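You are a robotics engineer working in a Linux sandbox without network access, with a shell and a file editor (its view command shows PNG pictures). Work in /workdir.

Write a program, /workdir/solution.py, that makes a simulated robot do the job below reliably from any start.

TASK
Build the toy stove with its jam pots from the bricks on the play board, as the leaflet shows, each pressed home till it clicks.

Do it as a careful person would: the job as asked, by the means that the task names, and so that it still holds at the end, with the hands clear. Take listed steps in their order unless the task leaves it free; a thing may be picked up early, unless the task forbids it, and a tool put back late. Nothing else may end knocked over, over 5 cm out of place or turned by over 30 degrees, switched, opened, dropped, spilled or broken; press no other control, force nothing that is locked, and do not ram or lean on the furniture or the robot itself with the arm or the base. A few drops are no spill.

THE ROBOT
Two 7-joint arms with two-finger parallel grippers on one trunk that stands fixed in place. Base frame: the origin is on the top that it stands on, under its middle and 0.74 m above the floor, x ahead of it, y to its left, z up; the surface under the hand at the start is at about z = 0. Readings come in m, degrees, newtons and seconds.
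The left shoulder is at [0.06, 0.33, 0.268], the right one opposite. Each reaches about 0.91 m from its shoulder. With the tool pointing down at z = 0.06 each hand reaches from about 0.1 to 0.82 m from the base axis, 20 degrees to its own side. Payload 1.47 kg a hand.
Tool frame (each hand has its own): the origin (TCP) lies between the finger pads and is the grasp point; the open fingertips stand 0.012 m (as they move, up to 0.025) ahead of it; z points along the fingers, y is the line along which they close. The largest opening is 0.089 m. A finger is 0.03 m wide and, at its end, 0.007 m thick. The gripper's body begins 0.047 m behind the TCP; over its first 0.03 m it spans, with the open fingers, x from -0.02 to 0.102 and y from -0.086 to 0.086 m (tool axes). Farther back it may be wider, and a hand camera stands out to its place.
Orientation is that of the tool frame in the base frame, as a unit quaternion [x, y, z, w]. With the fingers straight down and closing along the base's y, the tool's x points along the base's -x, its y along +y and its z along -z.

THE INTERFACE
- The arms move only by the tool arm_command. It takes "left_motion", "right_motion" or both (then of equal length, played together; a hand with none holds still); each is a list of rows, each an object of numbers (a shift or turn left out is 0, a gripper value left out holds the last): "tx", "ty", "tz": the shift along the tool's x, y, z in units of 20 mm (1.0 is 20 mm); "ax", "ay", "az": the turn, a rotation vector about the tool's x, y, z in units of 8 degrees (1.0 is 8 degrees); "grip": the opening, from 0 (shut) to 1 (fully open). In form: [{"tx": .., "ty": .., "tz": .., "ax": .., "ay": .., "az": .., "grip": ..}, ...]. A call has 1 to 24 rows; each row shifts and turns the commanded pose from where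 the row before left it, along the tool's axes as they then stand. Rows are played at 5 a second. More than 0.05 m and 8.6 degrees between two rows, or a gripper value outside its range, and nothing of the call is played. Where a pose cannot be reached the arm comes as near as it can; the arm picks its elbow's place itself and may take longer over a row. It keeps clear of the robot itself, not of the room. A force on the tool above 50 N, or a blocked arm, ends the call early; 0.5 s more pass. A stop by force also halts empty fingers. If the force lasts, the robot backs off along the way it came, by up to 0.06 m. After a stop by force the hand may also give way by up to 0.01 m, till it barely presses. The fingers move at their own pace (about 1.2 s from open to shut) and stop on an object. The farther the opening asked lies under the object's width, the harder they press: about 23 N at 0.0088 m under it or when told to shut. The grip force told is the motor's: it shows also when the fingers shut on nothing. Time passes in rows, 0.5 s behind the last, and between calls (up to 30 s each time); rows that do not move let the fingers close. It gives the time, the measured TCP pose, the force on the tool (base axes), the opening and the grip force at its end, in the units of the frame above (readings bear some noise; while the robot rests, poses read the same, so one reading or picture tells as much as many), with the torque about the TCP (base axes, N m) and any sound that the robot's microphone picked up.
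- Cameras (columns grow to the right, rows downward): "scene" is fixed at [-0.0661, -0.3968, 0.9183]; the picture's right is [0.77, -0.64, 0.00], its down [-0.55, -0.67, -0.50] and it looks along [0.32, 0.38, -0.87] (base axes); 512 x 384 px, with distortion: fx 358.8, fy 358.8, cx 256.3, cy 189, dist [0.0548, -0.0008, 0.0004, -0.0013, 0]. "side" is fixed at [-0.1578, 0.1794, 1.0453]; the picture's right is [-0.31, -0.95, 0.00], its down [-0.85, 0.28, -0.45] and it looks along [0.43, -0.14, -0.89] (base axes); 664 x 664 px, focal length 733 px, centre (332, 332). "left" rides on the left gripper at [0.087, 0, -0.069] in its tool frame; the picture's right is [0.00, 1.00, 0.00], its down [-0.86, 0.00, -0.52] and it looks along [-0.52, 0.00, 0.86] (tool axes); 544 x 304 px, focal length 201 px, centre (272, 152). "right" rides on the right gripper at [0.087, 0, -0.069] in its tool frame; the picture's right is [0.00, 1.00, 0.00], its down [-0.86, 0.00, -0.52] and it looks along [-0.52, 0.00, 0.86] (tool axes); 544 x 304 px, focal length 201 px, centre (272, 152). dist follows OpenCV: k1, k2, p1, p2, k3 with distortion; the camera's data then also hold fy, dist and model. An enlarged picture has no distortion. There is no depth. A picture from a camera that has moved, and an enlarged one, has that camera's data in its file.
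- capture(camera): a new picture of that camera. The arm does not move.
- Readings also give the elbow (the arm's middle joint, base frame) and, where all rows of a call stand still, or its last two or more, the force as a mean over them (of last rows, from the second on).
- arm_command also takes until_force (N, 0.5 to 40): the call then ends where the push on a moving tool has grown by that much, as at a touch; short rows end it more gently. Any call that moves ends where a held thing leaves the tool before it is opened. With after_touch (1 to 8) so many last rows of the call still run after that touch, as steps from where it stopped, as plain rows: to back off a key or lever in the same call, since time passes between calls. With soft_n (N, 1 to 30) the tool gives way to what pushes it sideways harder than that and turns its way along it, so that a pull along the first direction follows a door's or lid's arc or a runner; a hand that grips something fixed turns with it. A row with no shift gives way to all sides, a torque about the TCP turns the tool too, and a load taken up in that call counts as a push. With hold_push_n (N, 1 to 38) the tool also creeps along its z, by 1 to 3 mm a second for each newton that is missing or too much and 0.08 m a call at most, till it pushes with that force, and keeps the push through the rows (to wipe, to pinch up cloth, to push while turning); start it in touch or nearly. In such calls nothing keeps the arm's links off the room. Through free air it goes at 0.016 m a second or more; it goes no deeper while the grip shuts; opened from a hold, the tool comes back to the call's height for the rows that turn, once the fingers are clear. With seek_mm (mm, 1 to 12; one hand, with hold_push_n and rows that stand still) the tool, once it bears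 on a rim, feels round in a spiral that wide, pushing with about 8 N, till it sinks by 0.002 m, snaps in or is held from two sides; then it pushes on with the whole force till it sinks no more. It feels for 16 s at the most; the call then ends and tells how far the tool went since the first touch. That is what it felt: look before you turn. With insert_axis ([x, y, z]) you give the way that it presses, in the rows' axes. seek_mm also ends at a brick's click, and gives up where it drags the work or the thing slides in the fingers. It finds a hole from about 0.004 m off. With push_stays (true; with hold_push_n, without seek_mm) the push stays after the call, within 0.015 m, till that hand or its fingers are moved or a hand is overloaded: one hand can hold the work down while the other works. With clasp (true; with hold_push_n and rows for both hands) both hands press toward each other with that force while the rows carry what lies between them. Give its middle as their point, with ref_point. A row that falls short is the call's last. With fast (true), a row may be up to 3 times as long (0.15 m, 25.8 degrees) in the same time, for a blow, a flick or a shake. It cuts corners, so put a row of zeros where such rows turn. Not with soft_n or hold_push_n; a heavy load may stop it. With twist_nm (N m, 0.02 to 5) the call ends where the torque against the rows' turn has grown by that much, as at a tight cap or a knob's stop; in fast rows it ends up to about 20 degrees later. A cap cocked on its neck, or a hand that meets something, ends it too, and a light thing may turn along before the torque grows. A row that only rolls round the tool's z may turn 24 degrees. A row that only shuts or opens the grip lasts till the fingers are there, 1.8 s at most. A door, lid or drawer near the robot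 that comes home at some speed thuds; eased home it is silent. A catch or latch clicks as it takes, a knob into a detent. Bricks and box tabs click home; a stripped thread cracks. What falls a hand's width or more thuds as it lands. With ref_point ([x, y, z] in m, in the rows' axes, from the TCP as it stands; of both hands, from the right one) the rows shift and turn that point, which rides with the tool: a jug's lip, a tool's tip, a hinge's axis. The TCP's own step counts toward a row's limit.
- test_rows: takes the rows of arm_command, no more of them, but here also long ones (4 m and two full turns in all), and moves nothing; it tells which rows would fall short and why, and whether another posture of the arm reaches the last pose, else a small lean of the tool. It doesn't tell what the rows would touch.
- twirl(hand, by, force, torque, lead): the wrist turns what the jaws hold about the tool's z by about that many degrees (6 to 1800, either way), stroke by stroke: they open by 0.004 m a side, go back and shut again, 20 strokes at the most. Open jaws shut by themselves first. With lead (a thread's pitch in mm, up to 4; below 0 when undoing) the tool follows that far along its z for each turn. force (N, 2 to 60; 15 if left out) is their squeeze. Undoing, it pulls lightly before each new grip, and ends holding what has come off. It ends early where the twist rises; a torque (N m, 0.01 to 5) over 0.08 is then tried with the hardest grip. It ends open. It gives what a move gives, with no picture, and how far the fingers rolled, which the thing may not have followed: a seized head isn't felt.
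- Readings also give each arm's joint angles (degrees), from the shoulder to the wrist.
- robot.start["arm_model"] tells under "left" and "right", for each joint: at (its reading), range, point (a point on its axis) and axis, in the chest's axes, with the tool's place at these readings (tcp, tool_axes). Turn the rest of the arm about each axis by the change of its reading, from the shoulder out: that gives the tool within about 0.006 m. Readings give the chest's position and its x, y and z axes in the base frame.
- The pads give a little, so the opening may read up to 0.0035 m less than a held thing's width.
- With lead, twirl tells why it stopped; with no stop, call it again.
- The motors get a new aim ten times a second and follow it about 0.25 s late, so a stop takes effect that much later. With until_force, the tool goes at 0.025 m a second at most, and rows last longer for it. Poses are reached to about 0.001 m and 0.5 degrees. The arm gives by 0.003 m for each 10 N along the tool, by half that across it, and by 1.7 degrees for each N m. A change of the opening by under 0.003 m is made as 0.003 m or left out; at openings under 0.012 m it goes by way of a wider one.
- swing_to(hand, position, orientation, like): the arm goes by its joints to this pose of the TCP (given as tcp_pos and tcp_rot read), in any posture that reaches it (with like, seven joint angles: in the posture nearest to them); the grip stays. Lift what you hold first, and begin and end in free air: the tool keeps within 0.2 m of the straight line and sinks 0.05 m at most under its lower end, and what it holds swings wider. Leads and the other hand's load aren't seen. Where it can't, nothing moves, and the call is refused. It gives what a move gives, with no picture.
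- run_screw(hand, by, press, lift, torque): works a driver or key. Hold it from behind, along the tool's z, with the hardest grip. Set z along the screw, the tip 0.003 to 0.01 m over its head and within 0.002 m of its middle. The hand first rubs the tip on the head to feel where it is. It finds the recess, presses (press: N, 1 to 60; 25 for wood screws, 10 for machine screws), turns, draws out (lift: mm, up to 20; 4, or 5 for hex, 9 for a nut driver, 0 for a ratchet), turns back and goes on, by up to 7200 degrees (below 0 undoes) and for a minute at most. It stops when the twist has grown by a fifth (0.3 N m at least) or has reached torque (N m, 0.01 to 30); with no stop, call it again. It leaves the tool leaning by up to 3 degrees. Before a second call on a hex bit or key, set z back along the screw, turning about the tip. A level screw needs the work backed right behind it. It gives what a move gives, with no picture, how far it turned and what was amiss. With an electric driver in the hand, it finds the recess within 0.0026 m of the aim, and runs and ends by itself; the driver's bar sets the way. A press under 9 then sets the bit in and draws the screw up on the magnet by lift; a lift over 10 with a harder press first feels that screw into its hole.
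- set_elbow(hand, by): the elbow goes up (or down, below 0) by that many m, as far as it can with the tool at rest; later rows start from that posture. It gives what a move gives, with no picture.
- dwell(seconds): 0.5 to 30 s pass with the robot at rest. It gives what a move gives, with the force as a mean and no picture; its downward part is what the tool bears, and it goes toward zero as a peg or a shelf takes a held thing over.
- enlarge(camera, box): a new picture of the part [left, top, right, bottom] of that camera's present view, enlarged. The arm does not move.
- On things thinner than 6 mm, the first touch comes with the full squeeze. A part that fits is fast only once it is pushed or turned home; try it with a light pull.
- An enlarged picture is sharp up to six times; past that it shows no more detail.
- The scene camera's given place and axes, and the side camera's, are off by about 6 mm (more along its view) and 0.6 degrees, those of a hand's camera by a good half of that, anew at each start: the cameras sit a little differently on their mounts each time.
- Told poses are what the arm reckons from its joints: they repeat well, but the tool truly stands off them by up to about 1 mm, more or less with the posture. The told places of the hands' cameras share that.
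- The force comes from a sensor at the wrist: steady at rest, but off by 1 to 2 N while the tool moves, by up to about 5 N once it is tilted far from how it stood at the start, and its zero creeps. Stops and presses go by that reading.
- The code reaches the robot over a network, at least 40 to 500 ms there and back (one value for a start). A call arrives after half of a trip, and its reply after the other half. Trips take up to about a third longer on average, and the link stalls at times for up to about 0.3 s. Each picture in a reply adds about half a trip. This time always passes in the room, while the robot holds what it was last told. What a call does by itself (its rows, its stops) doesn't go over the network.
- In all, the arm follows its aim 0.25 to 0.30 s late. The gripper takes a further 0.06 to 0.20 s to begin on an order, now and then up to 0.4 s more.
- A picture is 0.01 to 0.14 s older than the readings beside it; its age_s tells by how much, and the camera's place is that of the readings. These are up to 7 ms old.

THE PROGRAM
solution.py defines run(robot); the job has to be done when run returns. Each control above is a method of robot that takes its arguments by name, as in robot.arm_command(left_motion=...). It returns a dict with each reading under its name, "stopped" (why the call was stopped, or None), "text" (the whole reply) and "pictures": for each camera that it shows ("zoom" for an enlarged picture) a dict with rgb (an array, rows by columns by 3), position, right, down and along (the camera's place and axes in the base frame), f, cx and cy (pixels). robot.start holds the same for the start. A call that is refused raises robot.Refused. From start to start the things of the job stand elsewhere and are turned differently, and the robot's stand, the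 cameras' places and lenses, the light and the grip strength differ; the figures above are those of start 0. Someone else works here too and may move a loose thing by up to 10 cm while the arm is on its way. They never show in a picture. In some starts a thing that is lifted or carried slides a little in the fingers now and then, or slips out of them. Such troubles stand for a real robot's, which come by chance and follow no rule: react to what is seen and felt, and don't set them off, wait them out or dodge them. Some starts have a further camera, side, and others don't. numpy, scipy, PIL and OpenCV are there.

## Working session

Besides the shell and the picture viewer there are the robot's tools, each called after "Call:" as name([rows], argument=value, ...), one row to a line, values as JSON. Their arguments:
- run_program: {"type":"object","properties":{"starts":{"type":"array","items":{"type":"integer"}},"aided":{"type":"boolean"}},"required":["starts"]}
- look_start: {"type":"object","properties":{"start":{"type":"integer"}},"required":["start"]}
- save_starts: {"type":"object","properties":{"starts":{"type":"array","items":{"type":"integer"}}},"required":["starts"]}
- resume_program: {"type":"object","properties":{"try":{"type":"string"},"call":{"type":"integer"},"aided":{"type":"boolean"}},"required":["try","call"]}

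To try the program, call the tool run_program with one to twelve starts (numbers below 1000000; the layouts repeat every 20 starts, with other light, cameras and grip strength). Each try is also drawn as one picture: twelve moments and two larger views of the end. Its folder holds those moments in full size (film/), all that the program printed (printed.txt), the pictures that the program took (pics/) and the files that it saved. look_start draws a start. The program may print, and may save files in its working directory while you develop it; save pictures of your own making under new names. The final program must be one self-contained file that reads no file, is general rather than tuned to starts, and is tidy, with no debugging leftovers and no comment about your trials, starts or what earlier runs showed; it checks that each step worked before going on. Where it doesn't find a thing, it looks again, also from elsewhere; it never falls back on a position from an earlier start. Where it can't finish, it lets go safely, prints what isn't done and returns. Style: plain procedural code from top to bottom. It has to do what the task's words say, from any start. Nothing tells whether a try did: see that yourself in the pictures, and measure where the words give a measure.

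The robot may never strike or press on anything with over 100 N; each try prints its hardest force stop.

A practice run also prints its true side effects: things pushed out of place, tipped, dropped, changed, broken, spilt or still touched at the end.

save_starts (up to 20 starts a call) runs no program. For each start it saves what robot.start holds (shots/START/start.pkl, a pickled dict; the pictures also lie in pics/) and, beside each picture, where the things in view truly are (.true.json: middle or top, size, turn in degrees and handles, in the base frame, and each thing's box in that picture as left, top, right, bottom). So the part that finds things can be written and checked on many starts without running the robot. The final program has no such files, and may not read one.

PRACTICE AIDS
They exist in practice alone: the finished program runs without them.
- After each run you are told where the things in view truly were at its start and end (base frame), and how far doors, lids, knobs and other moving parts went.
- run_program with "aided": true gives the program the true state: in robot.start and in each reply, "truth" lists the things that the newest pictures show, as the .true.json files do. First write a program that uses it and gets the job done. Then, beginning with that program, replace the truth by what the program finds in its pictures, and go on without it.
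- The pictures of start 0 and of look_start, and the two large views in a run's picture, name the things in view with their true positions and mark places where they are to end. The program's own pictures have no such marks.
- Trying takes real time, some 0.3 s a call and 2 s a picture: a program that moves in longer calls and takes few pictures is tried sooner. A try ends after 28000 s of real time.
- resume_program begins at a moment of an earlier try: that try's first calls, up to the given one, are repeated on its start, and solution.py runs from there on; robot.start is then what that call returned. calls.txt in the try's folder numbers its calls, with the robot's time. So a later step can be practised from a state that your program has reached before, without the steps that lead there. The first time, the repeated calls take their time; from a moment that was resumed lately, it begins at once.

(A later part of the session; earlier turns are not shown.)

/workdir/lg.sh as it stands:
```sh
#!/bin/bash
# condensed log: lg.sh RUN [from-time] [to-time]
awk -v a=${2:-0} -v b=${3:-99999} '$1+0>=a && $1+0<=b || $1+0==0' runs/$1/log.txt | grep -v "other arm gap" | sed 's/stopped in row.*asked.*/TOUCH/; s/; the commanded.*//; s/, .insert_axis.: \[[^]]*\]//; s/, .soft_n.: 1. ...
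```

Call:
resume_program(try="016_start20", call=471)

```text
start 20: the program ran to its end; ended at 820 s after 104 calls; force stops 0; side effects: none; picture: runs/020_start20/film.png
truly, at the start (base frame, m): green base plate middle [0.301, 0.061, 0.011], turned -90.0 degrees; black two-by-three brick middle [0.248, 0.491, 0.012], turned -169.0 degrees; white two-by-three brick middle [0.448, 0.021, 0.018], turned -14.0 degrees; white two-by-three brick middle [0.456, 0.338, 0.018], turned 153.0 degrees; orange two-by-three brick middle [0.486, -0.22, 0.018], turned -1.0 degrees; white two-by-three brick middle [0.121, 0.428, 0.012], turned 123.0 degrees; white two-by-three brick middle [0.388, 0.416, 0.015], turned 74.0 degrees; dark grey three-by-three building plate middle [0.414, -0.243, 0.011], turned 6.0 degrees; dark grey three-by-three building plate middle [0.298, -0.052, 0.011], turned 81.0 degrees; white one-by-six brick middle [0.245, -0.19, 0.018], turned 101.0 degrees; purple round brick middle [0.163, -0.033, 0.012], turned 157.0 degrees; blue round brick middle [0.506, 0.162, 0.018], turned 96.0 degrees; red round plate middle [0.096, -0.217, 0.005], turned -117.0 degrees; blue round brick middle [0.087, 0.177, 0.012], turned -69.0 degrees; yellow one-by-two brick middle [0.398, 0.218, 0.018], turned 22.0 degrees; black round plate middle [0.35, -0.26, 0.011], turned -179.0 degrees
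truly, at the end (base frame, m): green base plate middle [0.297, 0.072, 0.011], turned -91.0 degrees; black two-by-three brick middle [0.289, 0.072, 0.024], turned -1.0 degrees; white two-by-three brick middle [0.289, 0.104, 0.043], turned -1.0 degrees; white two-by-three brick middle [0.289, 0.104, 0.024], turned -1.0 degrees; orange two-by-three brick middle [0.289, 0.072, 0.043], turned -1.0 degrees; white two-by-three brick middle [0.288, 0.04, 0.043], turned 179.0 degrees; white two-by-three brick middle [0.288, 0.04, 0.024], turned -1.0 degrees; dark grey three-by-three building plate middle [0.289, 0.048, 0.056], turned 179.0 degrees; dark grey three-by-three building plate middle [0.289, 0.096, 0.056], turned 89.0 degrees; white one-by-six brick middle [0.305, 0.072, 0.069], turned 89.0 degrees; purple round brick middle [0.281, 0.105, 0.069], turned 179.0 degrees; blue round brick middle [0.28, 0.041, 0.069], turned 179.0 degrees; red round plate middle [0.281, 0.105, 0.082], turned 89.0 degrees; blue round brick middle [0.28, 0.041, 0.088], turned -1.0 degrees; yellow one-by-two brick middle [0.305, 0.072, 0.088], turned -91.0 degrees; black round plate middle [0.28, 0.041, 0.101], turned 89.0 degrees
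```

```bash
cd /workdir && W=150 ./lg.sh 020_start20 676 | grep -E "hold_push|TIPS|clicks|proud|heard|TOUCH|hold |result|plan|before|after"
```

```text
 694.6 hold [-0.1 0.6 -0.3] [-0.4 -0.5 -0. ] q 0.83 H [-5.9 -0.2 36.4] [172.6 7.3 -45.4]
 701.9 hold [-0.1 0.8 -0.7] [ 0.2 -1. 0. ] q 0.69 H [-6.4 -0.6 37.2] [172.8 8.3 -45.6]
 703.4 before [0. 0.3 5.2] [0.1 0.2 0.1]
 704.8 > l 7 {'until_force': 4} [253.5 2.4 51.1] yaw 30.8 lean 11.0 F [-0.2, -0.3, 0.7] w 15.6 21 TOUCH
 706.4 > l 5 {'hold_push_n': 13} [253.5 0.5 49.9] yaw 30.9 lean 11.4 F [-0.9, 0.3, 11.5] w 15.6 21
 708.0 > l 5 {'hold_push_n': 18} [252.9 -0.1 48.8] yaw 30.9 lean 11.4 F [-1.0, 0.2, 16.0] w 15.6 20
 709.6 > l 5 {'hold_push_n': 22} [253.8 2.5 41.7] yaw 31.3 lean 11.7 F [-0.5, 3.7, 19.4] w 15.6 21 heard: click
 710.7 after True [-2.1 -3. -5.2] [-0. 0.9 0.4]
 713.1 proud [-0. -0. -0.1] [-0.2 0.1 -0. ] q 0.80
 713.1 result True
 713.1 TIPS ('red', 'small round brick', 7, 0, 0, 0)
 721.3 > l 8 {'until_force': 4} [254.9 7.1 59.9] yaw 29.8 lean 0.1 F [-0.1, -0.1, 0.6] w 0.0 17 TOUCH
 723.0 > l 5 {'hold_push_n': 16} [254.7 7.1 59.5] yaw 29.8 lean 0.5 F [-0.2, 0.1, 15.2] w 0.0 16
 724.6 > l 5 {'hold_push_n': 22} [254.7 6.9 59.7] yaw 29.8 lean 0.9 F [-0.1, -1.0, 18.9] w 0.0 15
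 726.2 > l 5 {'hold_push_n': 27} [254.5 6.9 59.6] yaw 29.7 lean 1.5 F [-0.6, -1.1, 22.9] w 0.0 15
 727.8 > l 5 {'hold_push_n': 32} [254. 6.5 58.9] yaw 29.9 lean 2.7 F [0.0, -1.1, 28.9] w 0.0 16
 729.5 > l 5 {'hold_push_n': 38} [253.7 6.3 58.7] yaw 30.0 lean 3.8 F [1.0, 0.2, 37.1] w 0.0 15
 730.5 > l 2 [250.3 14.8 59.8] yaw 30.2 lean 3.6 F [0.9, -1.4, 2.8] w 0.0 17 heard: pop
 731.5 clicks -1
 731.5 TIPS ('black', 'round plate', 5, 1, 0.0832, 0)
 738.4 > l 8 {'until_force': 4} [286.2 35.5 130.5] yaw 29.5 lean 0.3 F [-0.1, 0.6, 1.0] w 0.0 17 TOUCH
 740.1 > l 5 {'hold_push_n': 16} [286.2 35.3 130.2] yaw 29.5 lean 0.3 F [0.8, -0.3, 12.0] w 0.0 15
 741.7 > l 5 {'hold_push_n': 22} [286.2 35.2 130. ] yaw 29.5 lean 0.3 F [-0.5, 1.4, 21.1] w 0.0 14
 743.3 > l 5 {'hold_push_n': 27} [286.2 35.3 130.1] yaw 29.5 lean 0.3 F [-0.6, 1.5, 27.2] w 0.0 15
 744.9 > l 5 {'hold_push_n': 32} [286.2 35.3 130.1] yaw 29.4 lean 0.6 F [-0.3, 0.8, 30.9] w 0.0 15
 746.6 > l 5 {'hold_push_n': 38} [286.1 35.4 130. ] yaw 29.5 lean 0.9 F [1.1, -0.4, 35.7] w 0.0 15
 747.6 > l 2 [284.3 39.2 130.3] yaw 29.7 lean 0.4 F [2.1, -4.1, 8.0] w 0.0 15 heard: pop
 748.6 clicks -1
 748.6 TIPS ('yellow', '1x2 brick', 3, 3, 0.064, 0)
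 755.1 > l 8 {'until_force': 4} [311.3 66.9 124.2] yaw 29.7 lean 0.2 F [0.0, 0.5, 0.7] w 0.0 18 TOUCH
 756.7 > l 5 {'hold_push_n': 16} [311. 67.1 123.9] yaw 29.7 lean 0.3 F [0.1, -0.1, 14.5] w 0.0 15
 758.3 > l 5 {'hold_push_n': 22} [310.9 67.1 123.7] yaw 29.7 lean 0.5 F [-0.7, 0.4, 21.4] w 0.0 15
 759.9 > l 5 {'hold_push_n': 27} [310.6 67. 123.7] yaw 29.7 lean 0.6 F [-0.4, 1.3, 25.8] w 0.0 15
 761.6 > l 5 {'hold_push_n': 32} [310.6 67.1 123.6] yaw 29.7 lean 0.9 F [-1.2, 1.0, 31.7] w 0.0 15
 763.2 > l 5 {'hold_push_n': 38} [310.5 67.2 123.5] yaw 29.7 lean 1.2 F [0.2, -1.4, 34.3] w 0.0 15
 765.2 clicks 0
 765.2 TIPS ('red', 'round plate', 1, 1, 0.064, 0)
 772.1 > l 8 {'until_force': 4} [287.2 98.8 111.5] yaw 29.7 lean 0.3 F [0.3, 0.0, 0.9] w 0.0 16 TOUCH
 773.8 > l 5 {'hold_push_n': 16} [287.2 98.9 111.2] yaw 29.7 lean 0.4 F [-0.3, -1.6, 12.5] w 0.0 15
 775.4 > l 5 {'hold_push_n': 22} [287.3 98.9 111.1] yaw 29.7 lean 0.3 F [0.1, -2.1, 20.7] w 0.0 15
 777.0 > l 5 {'hold_push_n': 27} [287.3 99. 111. ] yaw 29.7 lean 0.3 F [0.1, -0.8, 25.3] w 0.0 15
 778.6 > l 5 {'hold_push_n': 32} [287.2 99. 111. ] yaw 29.7 lean 0.5 F [0.4, 0.4, 29.8] w 0.0 15
 780.3 > l 5 {'hold_push_n': 38} [287.4 99. 110.7] yaw 29.7 lean 0.8 F [-1.5, 0.9, 38.7] w 0.0 16
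 782.4 clicks 0
 782.4 TIPS ('white', 'small round brick', 1, 3, 0.0448, 0)
 791.6 > l 8 {'until_force': 4} [311. 107.1 105. ] yaw 104.5 lean 0.2 F [-0.3, 0.3, 0.8] w 0.0 17 TOUCH
 793.2 > l 5 {'hold_push_n': 16} [311. 107.3 104.8] yaw 104.5 lean 0.6 F [-0.4, -1.4, 13.7] w 0.0 15
 794.8 > l 5 {'hold_push_n': 22} [311. 107.4 104.7] yaw 104.5 lean 0.7 F [0.8, -0.1, 19.6] w 0.0 16
 796.5 > l 5 {'hold_push_n': 27} [311. 107.4 104.6] yaw 104.6 lean 0.8 F [-1.0, -0.1, 26.4] w 0.0 15
 798.1 > l 5 {'hold_push_n': 32} [311. 107.5 104.6] yaw 104.6 lean 1.1 F [1.1, 0.1, 29.8] w 0.0 15
 799.7 > l 5 {'hold_push_n': 38} [311. 107.6 104.5] yaw 104.5 lean 1.4 F [-0.7, -0.4, 36.2] w 0.0 15
 801.8 clicks 0
 801.8 TIPS ('white', 'small round brick', 6, 3, 0.0448, 0)
 810.2 > l 8 {'until_force': 4} [317.7 25.1 105. ] yaw 164.6 lean 0.3 F [-0.4, 0.0, 0.8] w 0.0 17 TOUCH
 811.9 > l 5 {'hold_push_n': 16} [318. 24.7 104.7] yaw 164.6 lean 0.4 F [-0.4, -0.1, 13.0] w 0.0 15
 813.5 > l 5 {'hold_push_n': 22} [318.2 24.6 104.6] yaw 164.1 lean 1.1 F [-0.3, 0.6, 20.6] w 0.0 16
 815.1 > l 5 {'hold_push_n': 27} [318.4 24.6 104.4] yaw 164.2 lean 1.6 F [0.7, -0.3, 25.6] w 0.0 15
 816.7 > l 5 {'hold_push_n': 32} [318.7 24.3 104.3] yaw 164.2 lean 2.3 F [-0.2, -0.3, 32.0] w 0.0 15
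 818.4 > l 5 {'hold_push_n': 38} [319.4 24. 104.3] yaw 164.2 lean 3.6 F [1.8, -2.0, 34.2] w 0.0 15
 820.4 clicks 0
```

```bash
cd /workdir && ls && wc -l src/*.py && cat src/h_hand.py
```

```text
__pycache__
build.sh
chk.py
dev.py
e1.py
e2.py
e3.py
ed.py
exp
exp.sh
lg.sh
mk.sh
montage.py
pics
rep.py
runs
shots
show.py
showmap.py
simplan.py
solution.py
src
src_016
src_bak1
start0
t1.py
t2.py
t3.py
t4.py
t5.py
t6.py
t7.py
t8.py
t9.py
tones.pkl
tools_rect.py
truth.json
v
  217 src/a_model.py
  142 src/b_fit.py
  151 src/c_room.py
  222 src/d_arm.py
  203 src/e_look.py
  389 src/f_find.py
  221 src/g_plan.py
  284 src/h_hand.py
  128 src/y_run.py
   41 src/z_dev.py
 1998 total


# ---------------------------------------------------------------- taking bricks and pressing them home

STIFFNESS = 2600
HOVER = 0.008


def holding(job, hand, hold):
    return -0.006 < width_of(job, hand) - hold["width"] < 0.003


def feel_to(job, hand, poses):
    """Move gently; false if the tool meets something on the way."""
    return move(job, hand, poses, 0.0045, until_force=6)


def back_out(job, hand, distance=0.05):
    move(job, hand, [tool_pose(job, hand) @ pose((0, 0, -distance))])


def pick_up(job, plan):
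    """Go over a brick, look at it once more, take it and lift it."""
    hand, brick, hold = plan["hand"], plan["brick"], plan["hold"]
    take_turn(job, hand)
    hover = plan["tool"] @ pose((0, 0, -0.06))
    if not travel(job, hand, hover, hold["width"] + 2 * MARGIN, beyond=[plan["tool"]]):
        job["tried"].append((hand, plan["tool"]))
        return False
    seen = look_again(job, hand, brick)
    if seen is None or kind_of(seen) != kind_of(brick):
        return False
    change = inverse(brick["T"]) @ seen["T"]
    log(job, "  again", fmt(change))  #D
    if brick["shape"] == "small round brick":
        change = change @ spin("z", -heading(change[:3, 0]))
    if norm(change[:3, 3]) > 0.004 or norm(turn_of(change)) > np.radians(8):
        return False
    T = brick["T"] @ change
    tool = T @ inverse(hold["H"])
    move(job, hand, [tool @ pose((0, 0, -0.04))])
    feel_to(job, hand, [tool])
    if norm(tool_pose(job, hand)[:3, 3] - tool[:3, 3]) < 0.002:
        hold["H"] = inverse(tool_pose(job, hand)) @ T
        set_width(job, hand, 0)
        if holding(job, hand, hold):
            forget(job, seen)
            job["held"][hand] = dict(hold, colour=seen["colour"], light=seen["light"])
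            move(job, hand, [raised(tool_pose(job, hand), tool[2, 3] + 0.03)])
            return True
        set_width(job, hand, min(max(width_of(job, hand), hold["width"]) + 2 * MARGIN, OPENING))
    move(job, hand, [tool @ pose((0, 0, -0.06))])
    still = look_again(job, hand, seen)
    if still and norm(still["T"][:3, 3] - T[:3, 3]) < 0.003:
        job["tried"].append((hand, tool))
    return False


def measure_hold(job, hand, view=None):
    """Find how the brick sits between the fingers, where it may have slid or turned."""
    hold, tool = job["held"][hand], tool_pose(job, hand)
    shape, parts = hold["shape"], alone(hold["shape"])
    view = view or look(job, hand, middle_of(shape, tool @ hold["H"]), 0.03 + 2 * half_size(shape).max())
    pads = pose((0, 0, tip_reach(hold["width"]) - 0.005))

    def fit(guesses, reach):
        T = search(view, parts, [tool @ H for H in guesses], reach, view["fingers"])[0][1]
        return refine([view], parts, T, view["fingers"], (T, (0.002, 0.002, 0.002, 0.05, 0.05, 0.1)))

    T, quality = fit([hold["H"]], 0.002)
    if quality < 0.6 or norm((inverse(tool) @ T)[:3, 3] - hold["H"][:3, 3]) > 0.0015:
        yaws = (-12, 0, 12) if shape.startswith("round") else (0,)
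        slid = [pose((0, 0, down)) @ pads @ spin("y", pitch) @ inverse(pads) @ hold["H"] @ spin("z", yaw)
                for down in (-0.004, 0, 0.004, 0.008) for pitch in range(-30, 31, 6) for yaw in yaws]
        T, quality = max((T, quality), fit(slid, 0.012), key=lambda result: result[1])
    log(job, "  hold", fmt(inverse(hold["H"]) @ inverse(tool) @ T), "q %.2f" % quality, "H", fmt(inverse(tool) @ T))  #D
    if quality > 0.45:
        hold["H"] = inverse(tool) @ T
    return quality > 0.45


def seating_pose(seat, hold, placing):
    """The tool's pose, turned about as planned, that has the held brick on its seat."""
    turn = heading((placing @ hold["H"])[:3, 0])
    if symmetry(hold["shape"]) >= 90:
        turn -= wrap(turn, symmetry(hold["shape"]))
    return seat @ spin("z", turn) @ inverse(hold["H"])


def away_from_neighbours(job, step):
    """The direction, in the seat's axes, that leads off the bricks which stand close beside it."""
    points, half = seat_obstacles(job, step), half_size(step[1])[:2]
    points = points[(points[:, 2] > STUD_H + 0.001) & (np.abs(points[:, :2]) < half + 0.002).all(1), :2]
    way = -(np.sign(points) * (np.abs(points) > half)).sum(0)
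    way = np.sign(way) * (np.abs(way) > 0.5 * np.abs(way).max())
    return np.array([*way, 0])


def push_down(job, hand, depth, forces):
    """Go down by at most this depth till the tool touches. Then push with one force after another, giving way
    sideways, till a brick clicks; and take the force off."""
    goal, clicks = above(tool_pose(job, hand), -depth), max(job["clicks"], 0)
    rest = job["read"][hand + "_contact_force"][2]
    touched = not move(job, hand, [goal], 0.0013, until_force=4)
    for force in forces:
        tool = tool_pose(job, hand)
        if touched and job["clicks"] <= clicks and tool[2, 3] > goal[2, 3]:
            command(job, hand, [{}] * 5, hold_push_n=force, soft_n=1.5, insert_axis=[float(v) for v in -tool[2, :3]])
    load = job["read"][hand + "_contact_force"][2] - rest
    if load > 4:
        move(job, hand, [above(tool_pose(job, hand), (load - 1) / STIFFNESS)])


def reach_seat(job, hand, step, placing):
    """Carry the brick to a place over its seat, from where the model is seen as it stands now."""
    hold = job["held"][hand]
    height = max(model_top(job) + 0.02 - BOARD - seat_of(step)[2, 3], 0.035)
    for _ in range(3):
        before = job["plate"]
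        goal = seating_pose(before @ seat_of(step), hold, placing)
        if strain(job, hand, goal) == np.inf or not travel(job, hand, above(goal, height), load=hold, beyond=[goal]):
            return False
        if not (holding(job, hand, hold) and measure_hold(job, hand) and find_plate(job, hand)):
            return False
        if norm((above(seating_pose(job["plate"] @ seat_of(step), hold, placing), height) - tool_pose(job, hand))[:3, 3]) < 0.02:
            tool = seating_pose(np.eye(4), hold, placing)
            return gap_to_points(tool, boxes_round(hold), seat_obstacles(job, step)) > 0.0008 and tool[2, 2] < -0.9
    return False


def aim_at_seat(job, hand, step, placing, trusting):
    """Lower the held brick to just over its studs and see both in one view: gives the seat's pose, or None.
    If trusting, the last sight of the model will do where this view shows too little of it."""
    hold, seat = job["held"][hand], seat_of(step)
    goal = seating_pose(job["plate"] @ seat @ pose(0.002 * away_from_neighbours(job, step) + (0, 0, HOVER)), hold, placing)
    move(job, hand, [above(goal, max(tool_pose(job, hand)[2, 3] - goal[2, 3] - 0.004, 0))])
    if not feel_to(job, hand, [goal]) or not holding(job, hand, hold):
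        return None
    view = look(job, hand, (job["plate"] @ seat)[:3, 3], 0.11)
    measure_hold(job, hand, view)
    plate = fit_plate(job, view, job["plate"], 0.005, blockers=held_solids(job, hand))
    if plate is None:
        return job["plate"] @ seat if trusting else None
    return plate @ seat


def press_on(job, hand, step, placing, seat):
    """Press the held brick onto its studs. True once it is on them, whether or not it has clicked."""
    hold = job["held"][hand]
    seat = seat @ pose(0.0003 * away_from_neighbours(job, step))
    for _ in range(2):
        goal = seating_pose(seat, hold, placing)
        log(job, "  hover", fmt(inverse(seat) @ tool_pose(job, hand) @ hold["H"]))  #D
        if norm((goal - tool_pose(job, hand))[:2, 3]) > 0.005 or tool_pose(job, hand)[2, 3] < goal[2, 3] + 0.002:
            return False
        for height in (0.0054, 0.0068, 0.0054):
            move(job, hand, [above(goal, height)])
            if norm((goal - tool_pose(job, hand))[:2, 3]) < 0.00055:
                break
        log(job, "  before", fmt(inverse(goal @ hold["H"]) @ tool_pose(job, hand) @ hold["H"]))  #D
        job["clicks"] = 0
        push_down(job, hand, tool_pose(job, hand)[2, 3] - goal[2, 3] + 0.002, (13, 18, 22, 26))
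        log(job, "  after", job["clicks"] > 0, fmt(inverse(goal @ hold["H"]) @ tool_pose(job, hand) @ hold["H"]))  #D
        if job["clicks"] > 0:
            return True
        if not holding(job, hand, hold):
            return False
        if tool_pose(job, hand)[2, 3] < goal[2, 3] + 0.0032:
            measure_hold(job, hand)
            off = (inverse(seat) @ tool_pose(job, hand) @ hold["H"])[:3, 3]
            return off[2] < 0.0034 and norm(off[:2]) < 0.003
    return False


def let_go(job, hand):
    hold = job["held"].pop(hand)
    set_width(job, hand, hold["width"] + 2 * MARGIN)
    return hold


def viewpoints(job, hand, shape, T):
    """Poses over a brick at the model from which the hand's camera sees it, the best first."""
    place, options = pushed_out(job, hand, np.array([*T[:2, 3], model_top(job) + 0.06])), []
    for yaw in range(0, 360, 30):
        tool = downward(place, yaw)
        options.append((effort(job, hand, tool) + 10 * share_hidden(job, shape, T, (tool @ job["mount"][hand])[:3, 3]), tool))
    return [tool for _, tool in by_cost(options)]


def stands_proud(job, hand, step):
    """By how much a step's brick stands above its seat; None if it isn't there."""
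    shape, seat = step[1], seat_of(step)
    view = look(job, hand, middle_of(shape, job["plate"] @ seat), 0.12)
    plate = fit_plate(job, view, job["plate"], 0.006, blockers=solids_of(shape, job["plate"] @ seat))
    if plate is None:
        return None
    job["plate"] = level_pose(plate, BOARD)
    blockers = view["fingers"] + [body_solid(part, plate @ P) for part, P in job["model"]]
    T = search(view, alone(shape), [above(plate @ seat, lift) for lift in (0, 0.002)], 0.001, blockers)[0][1]
    T, quality = refine([view], alone(shape), T, blockers, (plate @ seat, (0.00005, 0.00005, 0.004, 0.03, 0.03, 0.01)))
    log(job, "  proud", fmt(inverse(plate @ seat) @ T), "q %.2f" % quality)  #D
    foot = half_size(shape) * [(1, 1, 0), (1, -1, 0), (-1, 1, 0), (-1, -1, 0)]
    if quality < 0.5 or share_hidden(job, shape, job["plate"] @ seat, view["T"][:3, 3]) > 0.5:
        return None
    return apply(inverse(plate @ seat) @ T, foot)[:, 2].max()


def pressing_pose(job, hand, step):
    """Where the shut fingertips bear on the middle of a step's brick, as nearly as its neighbours let them."""
    seat, obstacles, options = job["plate"] @ seat_of(step), seat_obstacles(job, step), []
    for yaw, offset in product(range(0, 360, 15), (0, -0.004, 0.004, -0.008, 0.008)):
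        tool = downward((0, 0, SHAPES[step[1]][2] + STUD_H + tip_reach(0)), yaw) @ pose((offset, 0, 0))
        turn = norm(turn_of(inverse(tool_pose(job, hand)) @ seat @ tool))
        options.append((effort(job, hand, seat @ tool) + turn + 200 * abs(offset), {"tool": tool}))
    best = cheapest(options, lambda option: shortfall(
        gap_to_points(above(option["tool"], -0.001), gripper_boxes(0, 0), obstacles), 0.001, 0.004))
    return best and seat @ best["tool"]


def press_with_tips(job, hand, step):
    """Press a brick that sits on its studs with the shut fingertips."""
    tool = pressing_pose(job, hand, step)
    if tool is not None and travel(job, hand, above(tool, 0.03), 0.04):
        set_width(job, hand, 0)
        if feel_to(job, hand, [above(tool, 0.006)]):
            push_down(job, hand, 0.009, (16, 22, 27, 32, 38))
        move(job, hand, [above(tool, 0.04)])
        set_width(job, hand, 0.05)


def inspect(job, hand, step):
    """By how much a step's brick stands above its seat, seen from here or from a better place; None if it isn't there."""
    proud = stands_proud(job, hand, step)
    for tool in viewpoints(job, hand, step[1], job["plate"] @ seat_of(step))[:3]:
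        if proud is None and travel(job, hand, tool, 0.07) and find_plate(job, hand):
            proud = stands_proud(job, hand, step)
    return proud


def fit_on(job, hand, step, placing):
    """Build the held brick in, and see that it is home."""
    for attempt in range(4):
        if not reach_seat(job, hand, step, placing):
            return False
        seat = aim_at_seat(job, hand, step, placing, attempt > 0)
        if seat is not None and press_on(job, hand, step, placing, seat):
            break
    else:
        return False
    hold = let_go(job, hand)
    move(job, hand, [above(tool_pose(job, hand), 0.05)])
    proud = inspect(job, hand, step)
    for _ in range(2):
        if proud is not None and (proud > 0.0012 or job["clicks"] < 1):
            press_with_tips(job, hand, step)
            proud = inspect(job, hand, step)
    if job["clicks"] > 0 if proud is None else proud < 0.0012:
        return True
    look_again(job, hand, dict(hold, T=above(job["plate"] @ seat_of(step), proud or STUD_H)))
    return False


def put_down(job, hand, step=None, holds=()):
    """Set the held brick down on a free spot."""
    hold = job["held"][hand]
    move(job, hand, [raised(tool_pose(job, hand), 0.13)])
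    for _ in range(6):
        if not holding(job, hand, hold):
            return
        measure_hold(job, hand)
        plan = resting_plan(job, hand, hold, step, holds if step and step[:2] == kind_of(hold) else ())
        if plan is None:
            return
        job["tried"].append((hand, plan["tool"]))
        if travel(job, hand, above(plan["tool"], 0.025), load=hold, beyond=[plan["tool"]]) and holding(job, hand, hold):
            before = hold["H"]
            measure_hold(job, hand)
            feel_to(job, hand, [plan["tool"] @ before @ inverse(hold["H"])])
            T = tool_pose(job, hand) @ hold["H"]
            let_go(job, hand)
            back_out(job, hand, 0.06)
            job["tried"].pop()
            look_again(job, hand, dict(hold, T=T))
            return
```

```bash
cd /workdir && cat src/d_arm.py src/y_run.py src/z_dev.py; cat e2.py exp.sh build.sh
```

```text
# ---------------------------------------------------------------- moving the arms

WRIST = 0.247
INNER = 0.245
LOOKOUT = 0.25
PARKED = 0.34
ROW_KEYS = ("tx", "ty", "tz", "ax", "ay", "az")


def tool_pose(job, hand):
    return pose(job["read"][hand + "_tcp_pos"], Rotation.from_quat(job["read"][hand + "_tcp_rot"]).as_rotvec())


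def width_of(job, hand):
    return job["read"][hand + "_gripper_width"]


def downward(position, yaw, lean=(0, 0, 0)):
    """The tool pointing down, its camera looking along the heading yaw, then leant by a rotation vector."""
    return pose(position, lean) @ spin("z", yaw) @ spin("y", 180)


def yaw_and_lean(tool):
    axis = np.cross((0, 0, -1), tool[:3, 2])
    lean = axis * np.arccos(np.clip(-tool[2, 2], -1, 1)) / (norm(axis) + 1e-12)
    return heading(-(pose(turn=-lean) @ tool)[:3, 0]), lean


def wrist_offset(job, hand, tool):
    return (tool[:3, 3] - WRIST * tool[:3, 2])[:2] - job["shoulder"][hand]


def wrist_roll(job, hand, tool):
    """About where the last joint stands for this pose: from 0 at one of its stops to 360 at the other."""
    return (yaw_and_lean(tool)[0] - heading(wrist_offset(job, hand, tool))) % 360


def strain(job, hand, tool, inner=0.195):
    """How awkward a pose is for the arm; infinite where it is out of reach or the camera post is in the arm's way."""
    shoulder, offset = job["shoulder"][hand], wrist_offset(job, hand, tool)
    radius, roll = norm(offset), abs(wrist_roll(job, hand, tool) - 180)
    from_post = norm(shoulder + offset * np.clip(-shoulder @ offset / (radius ** 2 + 1e-9), 0, 1))
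    if not inner <= radius <= 0.76 or roll > 158 or from_post < 0.105:
        return np.inf
    return 40 * max(0.25 - radius, 0) + 3 * max(radius - 0.42, 0) + max(roll - 115, 0) / 25 + 30 * max(0.16 - from_post, 0)


def row_between(a, b):
    step = inverse(a) @ b
    return dict(zip(ROW_KEYS, [*map(float, step[:3, 3] / 0.02), *map(float, np.degrees(turn_of(step)) / 8)]))


def subdivide(poses, step, degrees=8.3):
    """The same way in steps no longer than these."""
    out = [poses[0]]
    for a, b in zip(poses, poses[1:]):
        shift, turn = b[:3, 3] - a[:3, 3], turn_of(inverse(a) @ b)
        count = int(max(norm(shift) / step, np.degrees(norm(turn)) / degrees)) + 1
        out += [pose(shift * k / count) @ a @ pose(turn=turn * k / count) for k in range(1, count + 1)]
    return out


def command(job, hand, rows, **options):
    job["read"] = job["robot"].arm_command(**{hand + "_motion": rows}, **options)
    for line in job["read"]["text"].splitlines():
        if line.startswith("heard:"):
            job["clicks"] += line.count("click") - line.count("pop")
    trace(job, hand, len(rows), options)  #D
    return job["read"]["stopped"] is None


def move(job, hand, poses, step=0.048, width=None, **options):
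    """Take the tool through these poses and let it settle; false if something stopped it."""
    poses = subdivide([tool_pose(job, hand)] + poses, step)
    rows = [row_between(a, b) for a, b in zip(poses, poses[1:])] + [{}]
    if width is not None:
        rows[0]["grip"] = min(width / OPENING, 1.0)
    return all(command(job, hand, rows[k:k + 24], **options) for k in range(0, len(rows), 24))


def set_width(job, hand, width):
    command(job, hand, [{"grip": min(width / OPENING, 1.0)}])


def arrived(job, hand, goal):
    off = inverse(goal) @ tool_pose(job, hand)
    return norm(off[:3, 3]) < 0.008 and norm(turn_of(off)) < np.radians(4)


def reachable(job, hand, poses):
    poses = [tool_pose(job, hand)] + poses
    rows = [row_between(a, b) for a, b in zip(poses, poses[1:])]
    try:
        text = job["robot"].test_rows(**{hand + "_motion": rows})["text"]
    except job["robot"].Refused:
        return False
    if "fall short" in text: log(job, "  test_rows:", re.sub(r"(, \d+)+", "..", text)[:200])  #D
    return "fall short" not in text


def pushed_out(job, hand, position):
    offset = position[:2] - job["shoulder"][hand]
    return np.array([*(job["shoulder"][hand] + offset * max(INNER / norm(offset), 1)), position[2]])


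def crossing(job, hand, start, goal):
    """Poses from start to goal that keep off the shoulder and never roll the wrist past its stops."""
    joint = 180 + job["roll sense"][hand] * job["read"][hand + "_joint angles"][6]
    rolls = joint + wrap(wrist_roll(job, hand, start) - joint), wrist_roll(job, hand, goal)
    leans = yaw_and_lean(start)[1], yaw_and_lean(goal)[1]
    count = int(max(norm(goal[:3, 3] - start[:3, 3]) / 0.07, abs(rolls[1] - rolls[0]) / 32,
                    norm(leans[1] - leans[0]) / 0.3)) + 1
    poses = []
    for share in np.arange(1, count) / count:
        position = pushed_out(job, hand, start[:3, 3] + share * (goal[:3, 3] - start[:3, 3]))
        lean = leans[0] + share * (leans[1] - leans[0])
        bearing = heading(wrist_offset(job, hand, downward(position, 0, lean)))
        poses.append(downward(position, bearing + rolls[0] + share * (rolls[1] - rolls[0]), lean))
    return poses + [goal]


def other_hand(hand):
    return "left" if hand == "right" else "right"


def gap_to_other_arm(job, hand, tool):
    other = other_hand(hand)
    wrist, palm = apply(tool_pose(job, other), [(0, 0, -WRIST), (0, 0, -0.07)])
    shoulder, elbow = np.array([*job["shoulder"][other], job["read"]["chest position"][2]]), np.array(job["read"][other + "_elbow"])
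    points, gaps = points_on(tool, gripper_boxes(OPENING, OPENING), 5), []
    for a, b, radius in ((shoulder, elbow, 0.07), (elbow, wrist, 0.065), (wrist, palm, 0.1)):
        share = np.clip((points - a) @ (b - a) / norm(b - a) ** 2, 0, 1)
        gaps.append(norm(points - a - share[:, None] * (b - a)).min() - radius)
    return min(gaps)


def clear_of_other_arm(job, hand, poses):
    gaps = [gap_to_other_arm(job, hand, tool) for tool in subdivide(poses, 0.03, 20)]
    if min(gaps) < 0.04: log(job, "  other arm gap %.0f" % (1000 * min(gaps)))  #D
    return min(gaps) > min(0.015, gaps[0] - 0.005)


def sweep(job, hand, goal, width=None):
    """Go to a pose in the open air above the board."""
    start = tool_pose(job, hand)
    poses = crossing(job, hand, start, goal)
    return (clear_of_other_arm(job, hand, [start] + poses) and reachable(job, hand, poses)
            and move(job, hand, poses, width=width) and arrived(job, hand, goal))


def raised(tool, height):
    """The pose drawn back along the tool, or straight up if it leans far, till it is that high."""
    way = -tool[:3, 2] if tool[2, 2] < -0.9 else np.array([0, 0, 1]) - 0.5 * tool[:3, 2]
    return pose(way / way[2] * max(height - tool[2, 3], 0)) @ tool


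def in_the_open(job, hand, tool):
    """The nearest pose at which the hand can turn freely."""
    radius = norm(CELLS - job["shoulder"][hand])
    cells = CELLS[(job["room"] > 0.125) & (radius > INNER) & (radius < 0.7) & (job["slant of seen"] < 1.3)]
    shift = cells[norm(cells - tool[:2, 3]).argmin()] - tool[:2, 3] if len(cells) else np.zeros(2)
    return pose((*shift, 0)) @ tool if norm(shift) > CELL else tool


def way_is_clear(job, poses, boxes, load):
    """Whether the gripper and its load (a hold, or None) touch nothing on this way."""
    poses = subdivide(poses, 0.015, 10)
    allowed = min(0.012, *(gap_to_tall_things(job, poses[k], boxes) - CELL for k in (0, -1)))
    if any(gap_to_tall_things(job, tool, boxes) < allowed for tool in poses):
        return False
    bricks = np.vstack([apply(T, surface_points(shape)) for shape, T in all_parts(job)])[::5]
    if load:
        points = apply(load["H"], surface_points(load["shape"]))
        reach = np.abs(points[:, 1]).max()
        boxes = np.vstack([boxes, [[(points[:, 0].min(), 0, points[:, 2].min()),
                                    (points[:, 0].max(), reach, points[:, 2].max())]]])
    allowed = min(0.012, *(gap_to_points(poses[k], boxes, bricks) - 0.001 for k in (0, -1)))
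    return all(gap_to_points(tool, boxes, bricks) >= allowed for tool in poses)


def plan_way(job, hand, goal, width, load=None, beyond=()):
    """A clear way that the arm can go: up, out into the open, across, in and down. None if there is none.
    The poses beyond the goal must be within reach, too."""
    start, boxes = tool_pose(job, hand), gripper_boxes(min(width, width_of(job, hand)), max(width, width_of(job, hand)))
    tests = 0
    for height in np.linspace(max(0.09, model_top(job) + 0.045), 0.22, 4):
        up, over = raised(start, height), raised(goal, height)
        out, back = in_the_open(job, hand, up), in_the_open(job, hand, over)
        choices = [[up] + crossing(job, hand, up, over), [up, out] + crossing(job, hand, out, back) + [over]]
        for way in choices:
            way = way + [goal]
            way = [b for a, b in zip([start] + way, way) if not np.allclose(a, b, atol=1e-5)] or [goal]
            if tests < 3 and way_is_clear(job, [start] + way, boxes, load) and clear_of_other_arm(job, hand, [start] + way):
                tests += 1
                if reachable(job, hand, way + list(beyond)):
                    return way
    return None


def travel(job, hand, goal, width=None, load=None, beyond=()):
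    way = plan_way(job, hand, goal, width or width_of(job, hand), load, beyond)
    if way is None: log(job, "  no way to", fmt(goal))  #D
    return way is not None and move(job, hand, way, width=width) and arrived(job, hand, goal)


def parking_pose(job, hand, y):
    position = pushed_out(job, hand, np.array([0.3, y, LOOKOUT]))
    return downward(position, heading(position[:2] - job["shoulder"][hand]) + 180)


def park(job, hand):
    goal = job["parking"].get(hand)
    if goal is not None and norm(goal[:3, 3] - tool_pose(job, hand)[:3, 3]) > 0.04:
        travel(job, hand, goal)


def take_turn(job, hand):
    """Get the other hand out of this one's way."""
    park(job, other_hand(hand))
    job["busy"] = hand


# ---------------------------------------------------------------- the job


def new_job(robot):
    start = robot.start
    job = {"robot": robot, "read": start, "model": [("base plate", np.eye(4))], "loose": [], "tones": {}, "held": {},
           "plate": spin("z", -90), "centre": np.array([0.28, 0.0]), "board": np.zeros(CELLS.shape[:2], bool),
           "slant of seen": np.full(CELLS.shape[:2], np.inf), "slant of bare": np.full(CELLS.shape[:2], np.inf),
           "shoulder": {}, "roll sense": {}, "mount": {}, "lens": {}, "correction": {}, "parking": {},
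           "cleared": np.zeros(CELLS.shape[:2], bool), "clicks": 0, "given up": 0, "busy": None, "tried": [], "last seen": None}
    for hand in HANDS:
        arm, view = start["arm_model"][hand], make_view(start["pictures"][hand])
        job["shoulder"][hand] = np.add(arm["point"][0], start["chest position"])[:2]
        job["roll sense"][hand] = -np.sign(np.dot(arm["axis"][6], arm["tool_axes"][2]))
        job["mount"][hand] = inverse(tool_pose(job, hand)) @ view["T"]
        job["lens"][hand] = {key: view[key] for key in ("f", "centre", "size")}
        job["correction"][hand] = np.eye(4)
    update_room(job)
    return job


def stand_aside(job, hand):
    side = HANDS[hand]
    goal = parking_pose(job, hand, side * (PARKED + max(side * job["centre"][1], 0)))
    return arrived(job, hand, goal) or sweep(job, hand, goal)


def get_ready(job):
    """With each hand in turn: find the base plate, calibrate the camera on it, and look over that side."""
    for hand, side in HANDS.items():
        for shift, yaw in ((0.03, 90), (-0.08, 0), (0.15, 90), (0.03, 0), (-0.2, 90)):
            stand_aside(job, other_hand(hand))
            place = np.array([0.29, job["centre"][1] + side * shift, LOOKOUT])
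            sweep(job, hand, downward(pushed_out(job, hand, place), side * yaw), OPENING)
            if spot_plate(job, hand):
                job["centre"] = job["plate"][:2, 3]
                stand_aside(job, other_hand(hand))
                if calibrate(job, hand):
                    break
        else:
            return False
        for distance in (0.03, 0.25, 0.5):
            place = np.array([0.31, job["centre"][1] + side * distance, LOOKOUT])
            if sweep(job, hand, downward(pushed_out(job, hand, place), side * 90)):
                glance(job, hand)
        job["busy"] = hand
    for hand, side in HANDS.items():
        job["parking"][hand] = in_the_open(job, hand, parking_pose(job, hand, job["centre"][1] + side * PARKED))
    return True


def bricks_for(job, step):
    return [brick for brick in job["loose"] if kind_of(brick) == step[:2]]


def in_the_way(job, step, bricks):
    """The other loose bricks that lie close to these or to the step's seat."""
    places = [brick["T"][:2, 3] for brick in bricks] + [(job["plate"] @ seat_of(step))[:2, 3]]
    return [brick for brick in job["loose"] if kind_of(brick) != step[:2] and norm(places - brick["T"][:2, 3]).min() < 0.08]


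def choose_plan(job, step, holds, first):
    """Take a brick straight to its seat; failing that move it to a better place, or move what hinders it."""
    bricks = bricks_for(job, step)
    plan = direct_plan(job, step, bricks, holds)
    if holds and (plan is None or (first and plan["cost"] > 7.5)):
        relay = relay_plan(job, bricks)
        if plan is None or (relay and relay["cost"] + plan["seating cost"] - 2 < plan["cost"]):
            plan = relay
    return plan or relay_plan(job, in_the_way(job, step, bricks))


def build_step(job, step):
    job["tried"] = []
    for attempt in range(14):
        if len(missing(job)) > job["given up"]:
            job["cleared"][:] = False
            hunt(job, lambda: len(missing(job)) <= job["given up"])
        if not bricks_for(job, step):
            job["cleared"][:] = False
            job["loose"] = [brick for brick in job["loose"] if brick["shape"] != step[1]]
            if not hunt(job, lambda: bricks_for(job, step)):
                return False
        job["given up"] = len(missing(job))
        holds = seat_holds(job, step, bricks_for(job, step))
        plan = choose_plan(job, step, holds, attempt == 0)
        if plan is None:
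            log(job, "no plan")  #D
            job["tried"], job["last seen"] = [], bricks_for(job, step)[0]["T"][:3, 3]
            forget(job, bricks_for(job, step)[0])
            continue
        hand = plan["hand"]
        log(job, "plan", hand, "direct" if plan["placing"] is not None else "RELAY", plan["brick"]["colour"], "cost %.2f" % plan["cost"], "tool", fmt(plan["tool"]), "H", fmt(plan["hold"]["H"]))  #D
        if not pick_up(job, plan):
            continue
        if plan["placing"] is not None and fit_on(job, hand, step, plan["placing"]):
            return True
        if hand in job["held"]:
            put_down(job, hand, step, holds)
        if hand in job["held"]:
            if holding(job, hand, job["held"][hand]):
                return False
            log(job, "LOST")  #D
            job["last seen"] = tool_pose(job, hand)[:3, 3]
            del job["held"][hand]
            move(job, hand, [raised(tool_pose(job, hand), 0.15)])
    return False


def run(robot):
    job = new_job(robot)
    if get_ready(job):
        hunt(job, lambda: not missing(job))
        job["given up"] = len(missing(job))
        log(job, "MISSING", missing(job), len(job["loose"]))  #D
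        pickle.dump({k: v for k, v in job.items() if k != "robot"}, open("job.pkl", "wb"))  #D
        for step in STEPS[:DEV_STEPS]:
            log(job, "STEP", len(job["model"]), step)  #D
            pickle.dump({k: v for k, v in job.items() if k != "robot"}, open("job%02d.pkl" % len(job["model"]), "wb"))  #D
            if not build_step(job, step):
                break
            job["model"].append((step[1], seat_of(step)))
    for hand in HANDS:
        park(job, hand)
    for colour, shape, *_ in STEPS[len(job["model"]) - 1:DEV_STEPS]:
        print("Not built in:", colour, shape)


import re, pickle, time, os  #D
np.set_printoptions(suppress=True, linewidth=200)  #D
def fmt(T): return '%s %s' % (np.round(T[:3, 3] * 1000, 1), np.round(Rotation.from_matrix(T[:3, :3]).as_euler('xyz', degrees=True), 1))  #D
def log(job, *a):  #D
    with open('log.txt', 'a') as f: print('%6.1f' % job['read']['t'], *a, file=f)  #D
def trace(job, h, n, options):  #D
    r = job['read']; std = ('t:', 'left_', 'right_', 'chest')  #D
    extra = [l[:130] for l in r['text'].split('\n') if not l.startswith(std) and 'joints allow' not in l]  #D
    y, lean = yaw_and_lean(tool_pose(job, h))  #D
    log(job, '    >', h[0], n, options or '', np.round(np.array(r[h + '_tcp_pos']) * 1000, 1), 'yaw %.1f lean %.1f' % (y, np.degrees(norm(lean))), 'F', r[h + '_contact_force'], 'w %.1f %.0f' % (r[h + '_gripper_width'] * 1000, r[h + '_grasp_force']), np.round(r[h + '_joint angles']).astype(int), *extra)  #D
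def keep(job, view):  #D
    job['pictures'] = job.get('pictures', 0) + 1  #D
    os.makedirs('views', exist_ok=True)  #D
    data = {k: view[k] for k in ('T', 'told', 'f', 'centre', 'fingers', 'hand')}; data['rgb'] = np.uint8(view['rgb'])  #D
    data['job'] = {k: job[k] for k in ('plate', 'model', 'loose', 'tones', 'shoulder', 'correction', 'read') if k in job}  #D
    pickle.dump(data, open('views/%03d.pkl' % job['pictures'], 'wb'))  #D
    log(job, '    picture', job['pictures'], view['hand'], 'zoom %.1f' % (view['f'] / 201))  #D
DEV_STEPS = 16  #D
_run = run  #D
def run(robot):  #D
    import traceback  #D
    try: _run(robot)  #D
    except Exception: open('log.txt', 'a').write(traceback.format_exc()); print('CRASH')  #D
DEV_DROPS = []  #D
_rng, _dropped, _reach_seat = np.random.default_rng(5), [], reach_seat  #D
def reach_seat(job, hand, step, placing):  #D
    n = STEPS.index(step) + 1  #D
    if _dropped.count(n) < DEV_DROPS.count(n):  #D
        hold = job["held"][hand]  #D
        goal = seating_pose(job["plate"] @ seat_of(step), hold, placing)  #D
        for _ in range(5):  #D
            way = _rng.uniform(0, 6.28); far = _rng.uniform(0, 0.05); lean = _rng.uniform(0, 0.5); a = _rng.uniform(0, 6.28)  #D
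            at = np.array([goal[0, 3] + far * np.cos(way), goal[1, 3] + far * np.sin(way), model_top(job) + _rng.uniform(0.055, 0.1)])  #D
            at = pose(at, (lean * np.cos(a), lean * np.sin(a), 0)) @ pose(turn=turn_of(goal))  #D
            if strain(job, hand, at) < 3 and travel(job, hand, at, load=hold):  #D
                _dropped.append(n); log(job, "DROP at", fmt(at))  #D
                set_width(job, hand, hold["width"] + 0.02); command(job, hand, [{}] * 3); set_width(job, hand, 0)  #D
                return False  #D
    return _reach_seat(job, hand, step, placing)  #D

def _run(robot):
    job = pickle.load(open("/workdir/runs/016_start20/job15.pkl", "rb")); job.update(robot=robot, read=robot.start, clicks=0, busy="right")
    for b in job["loose"]: b["light"] = -1
    job["loose"] = [b for b in job["loose"] if b["colour"] != "black"]
    hand = "right"
    push_down(job, hand, 0.0076, (13, 18, 22, 26))
    set_width(job, hand, 0.04); move(job, hand, [above(tool_pose(job, hand), 0.05)])
    job["model"].append((STEPS[14][1], seat_of(STEPS[14])))
    log(job, "STEP 16")
    log(job, "result", build_step(job, STEPS[15]))
    job["model"].append((STEPS[15][1], seat_of(STEPS[15])))
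    full = job["model"]
    def tips(step, n):
        hand = job["busy"]
        job["model"] = full[:n] + full[n + 1:]
        job["clicks"] = 0; log(job, "TIPS", step)
        tool = pressing_pose(job, hand, step)
        job["model"] = full
        if tool is not None and travel(job, hand, above(tool, 0.03), 0.04):
            set_width(job, hand, 0)
            if feel_to(job, hand, [above(tool, 0.006)]):
                push_down(job, hand, 0.009, (16, 22, 27, 32, 38))
            move(job, hand, [above(tool, 0.04)])
        log(job, "clicks", job["clicks"])
    for step, n in ((STEPS[15], 16), (STEPS[14], 15), (STEPS[13], 14), (STEPS[11], 12), (("white", "small round brick", 1, 3, HOB, 0), 9), (("white", "small round brick", 6, 3, HOB, 0), 9)):
        tips(step, n)
#!/bin/bash
# usage: exp.sh body.py  -> solution.py = sources + body (body defines run)
cat src/*.py "$1" > solution.py
#!/bin/bash
# build.sh [final] : src/*.py -> solution.py (final: without the lines marked #D)
cd /workdir
if [ "$1" = final ]; then cat $(ls src/*.py | grep -v z_dev) | grep -v '#D$' > solution.py; else cat src/*.py > solution.py; fi
python3 -m py_compile solution.py && wc -l solution.py
```

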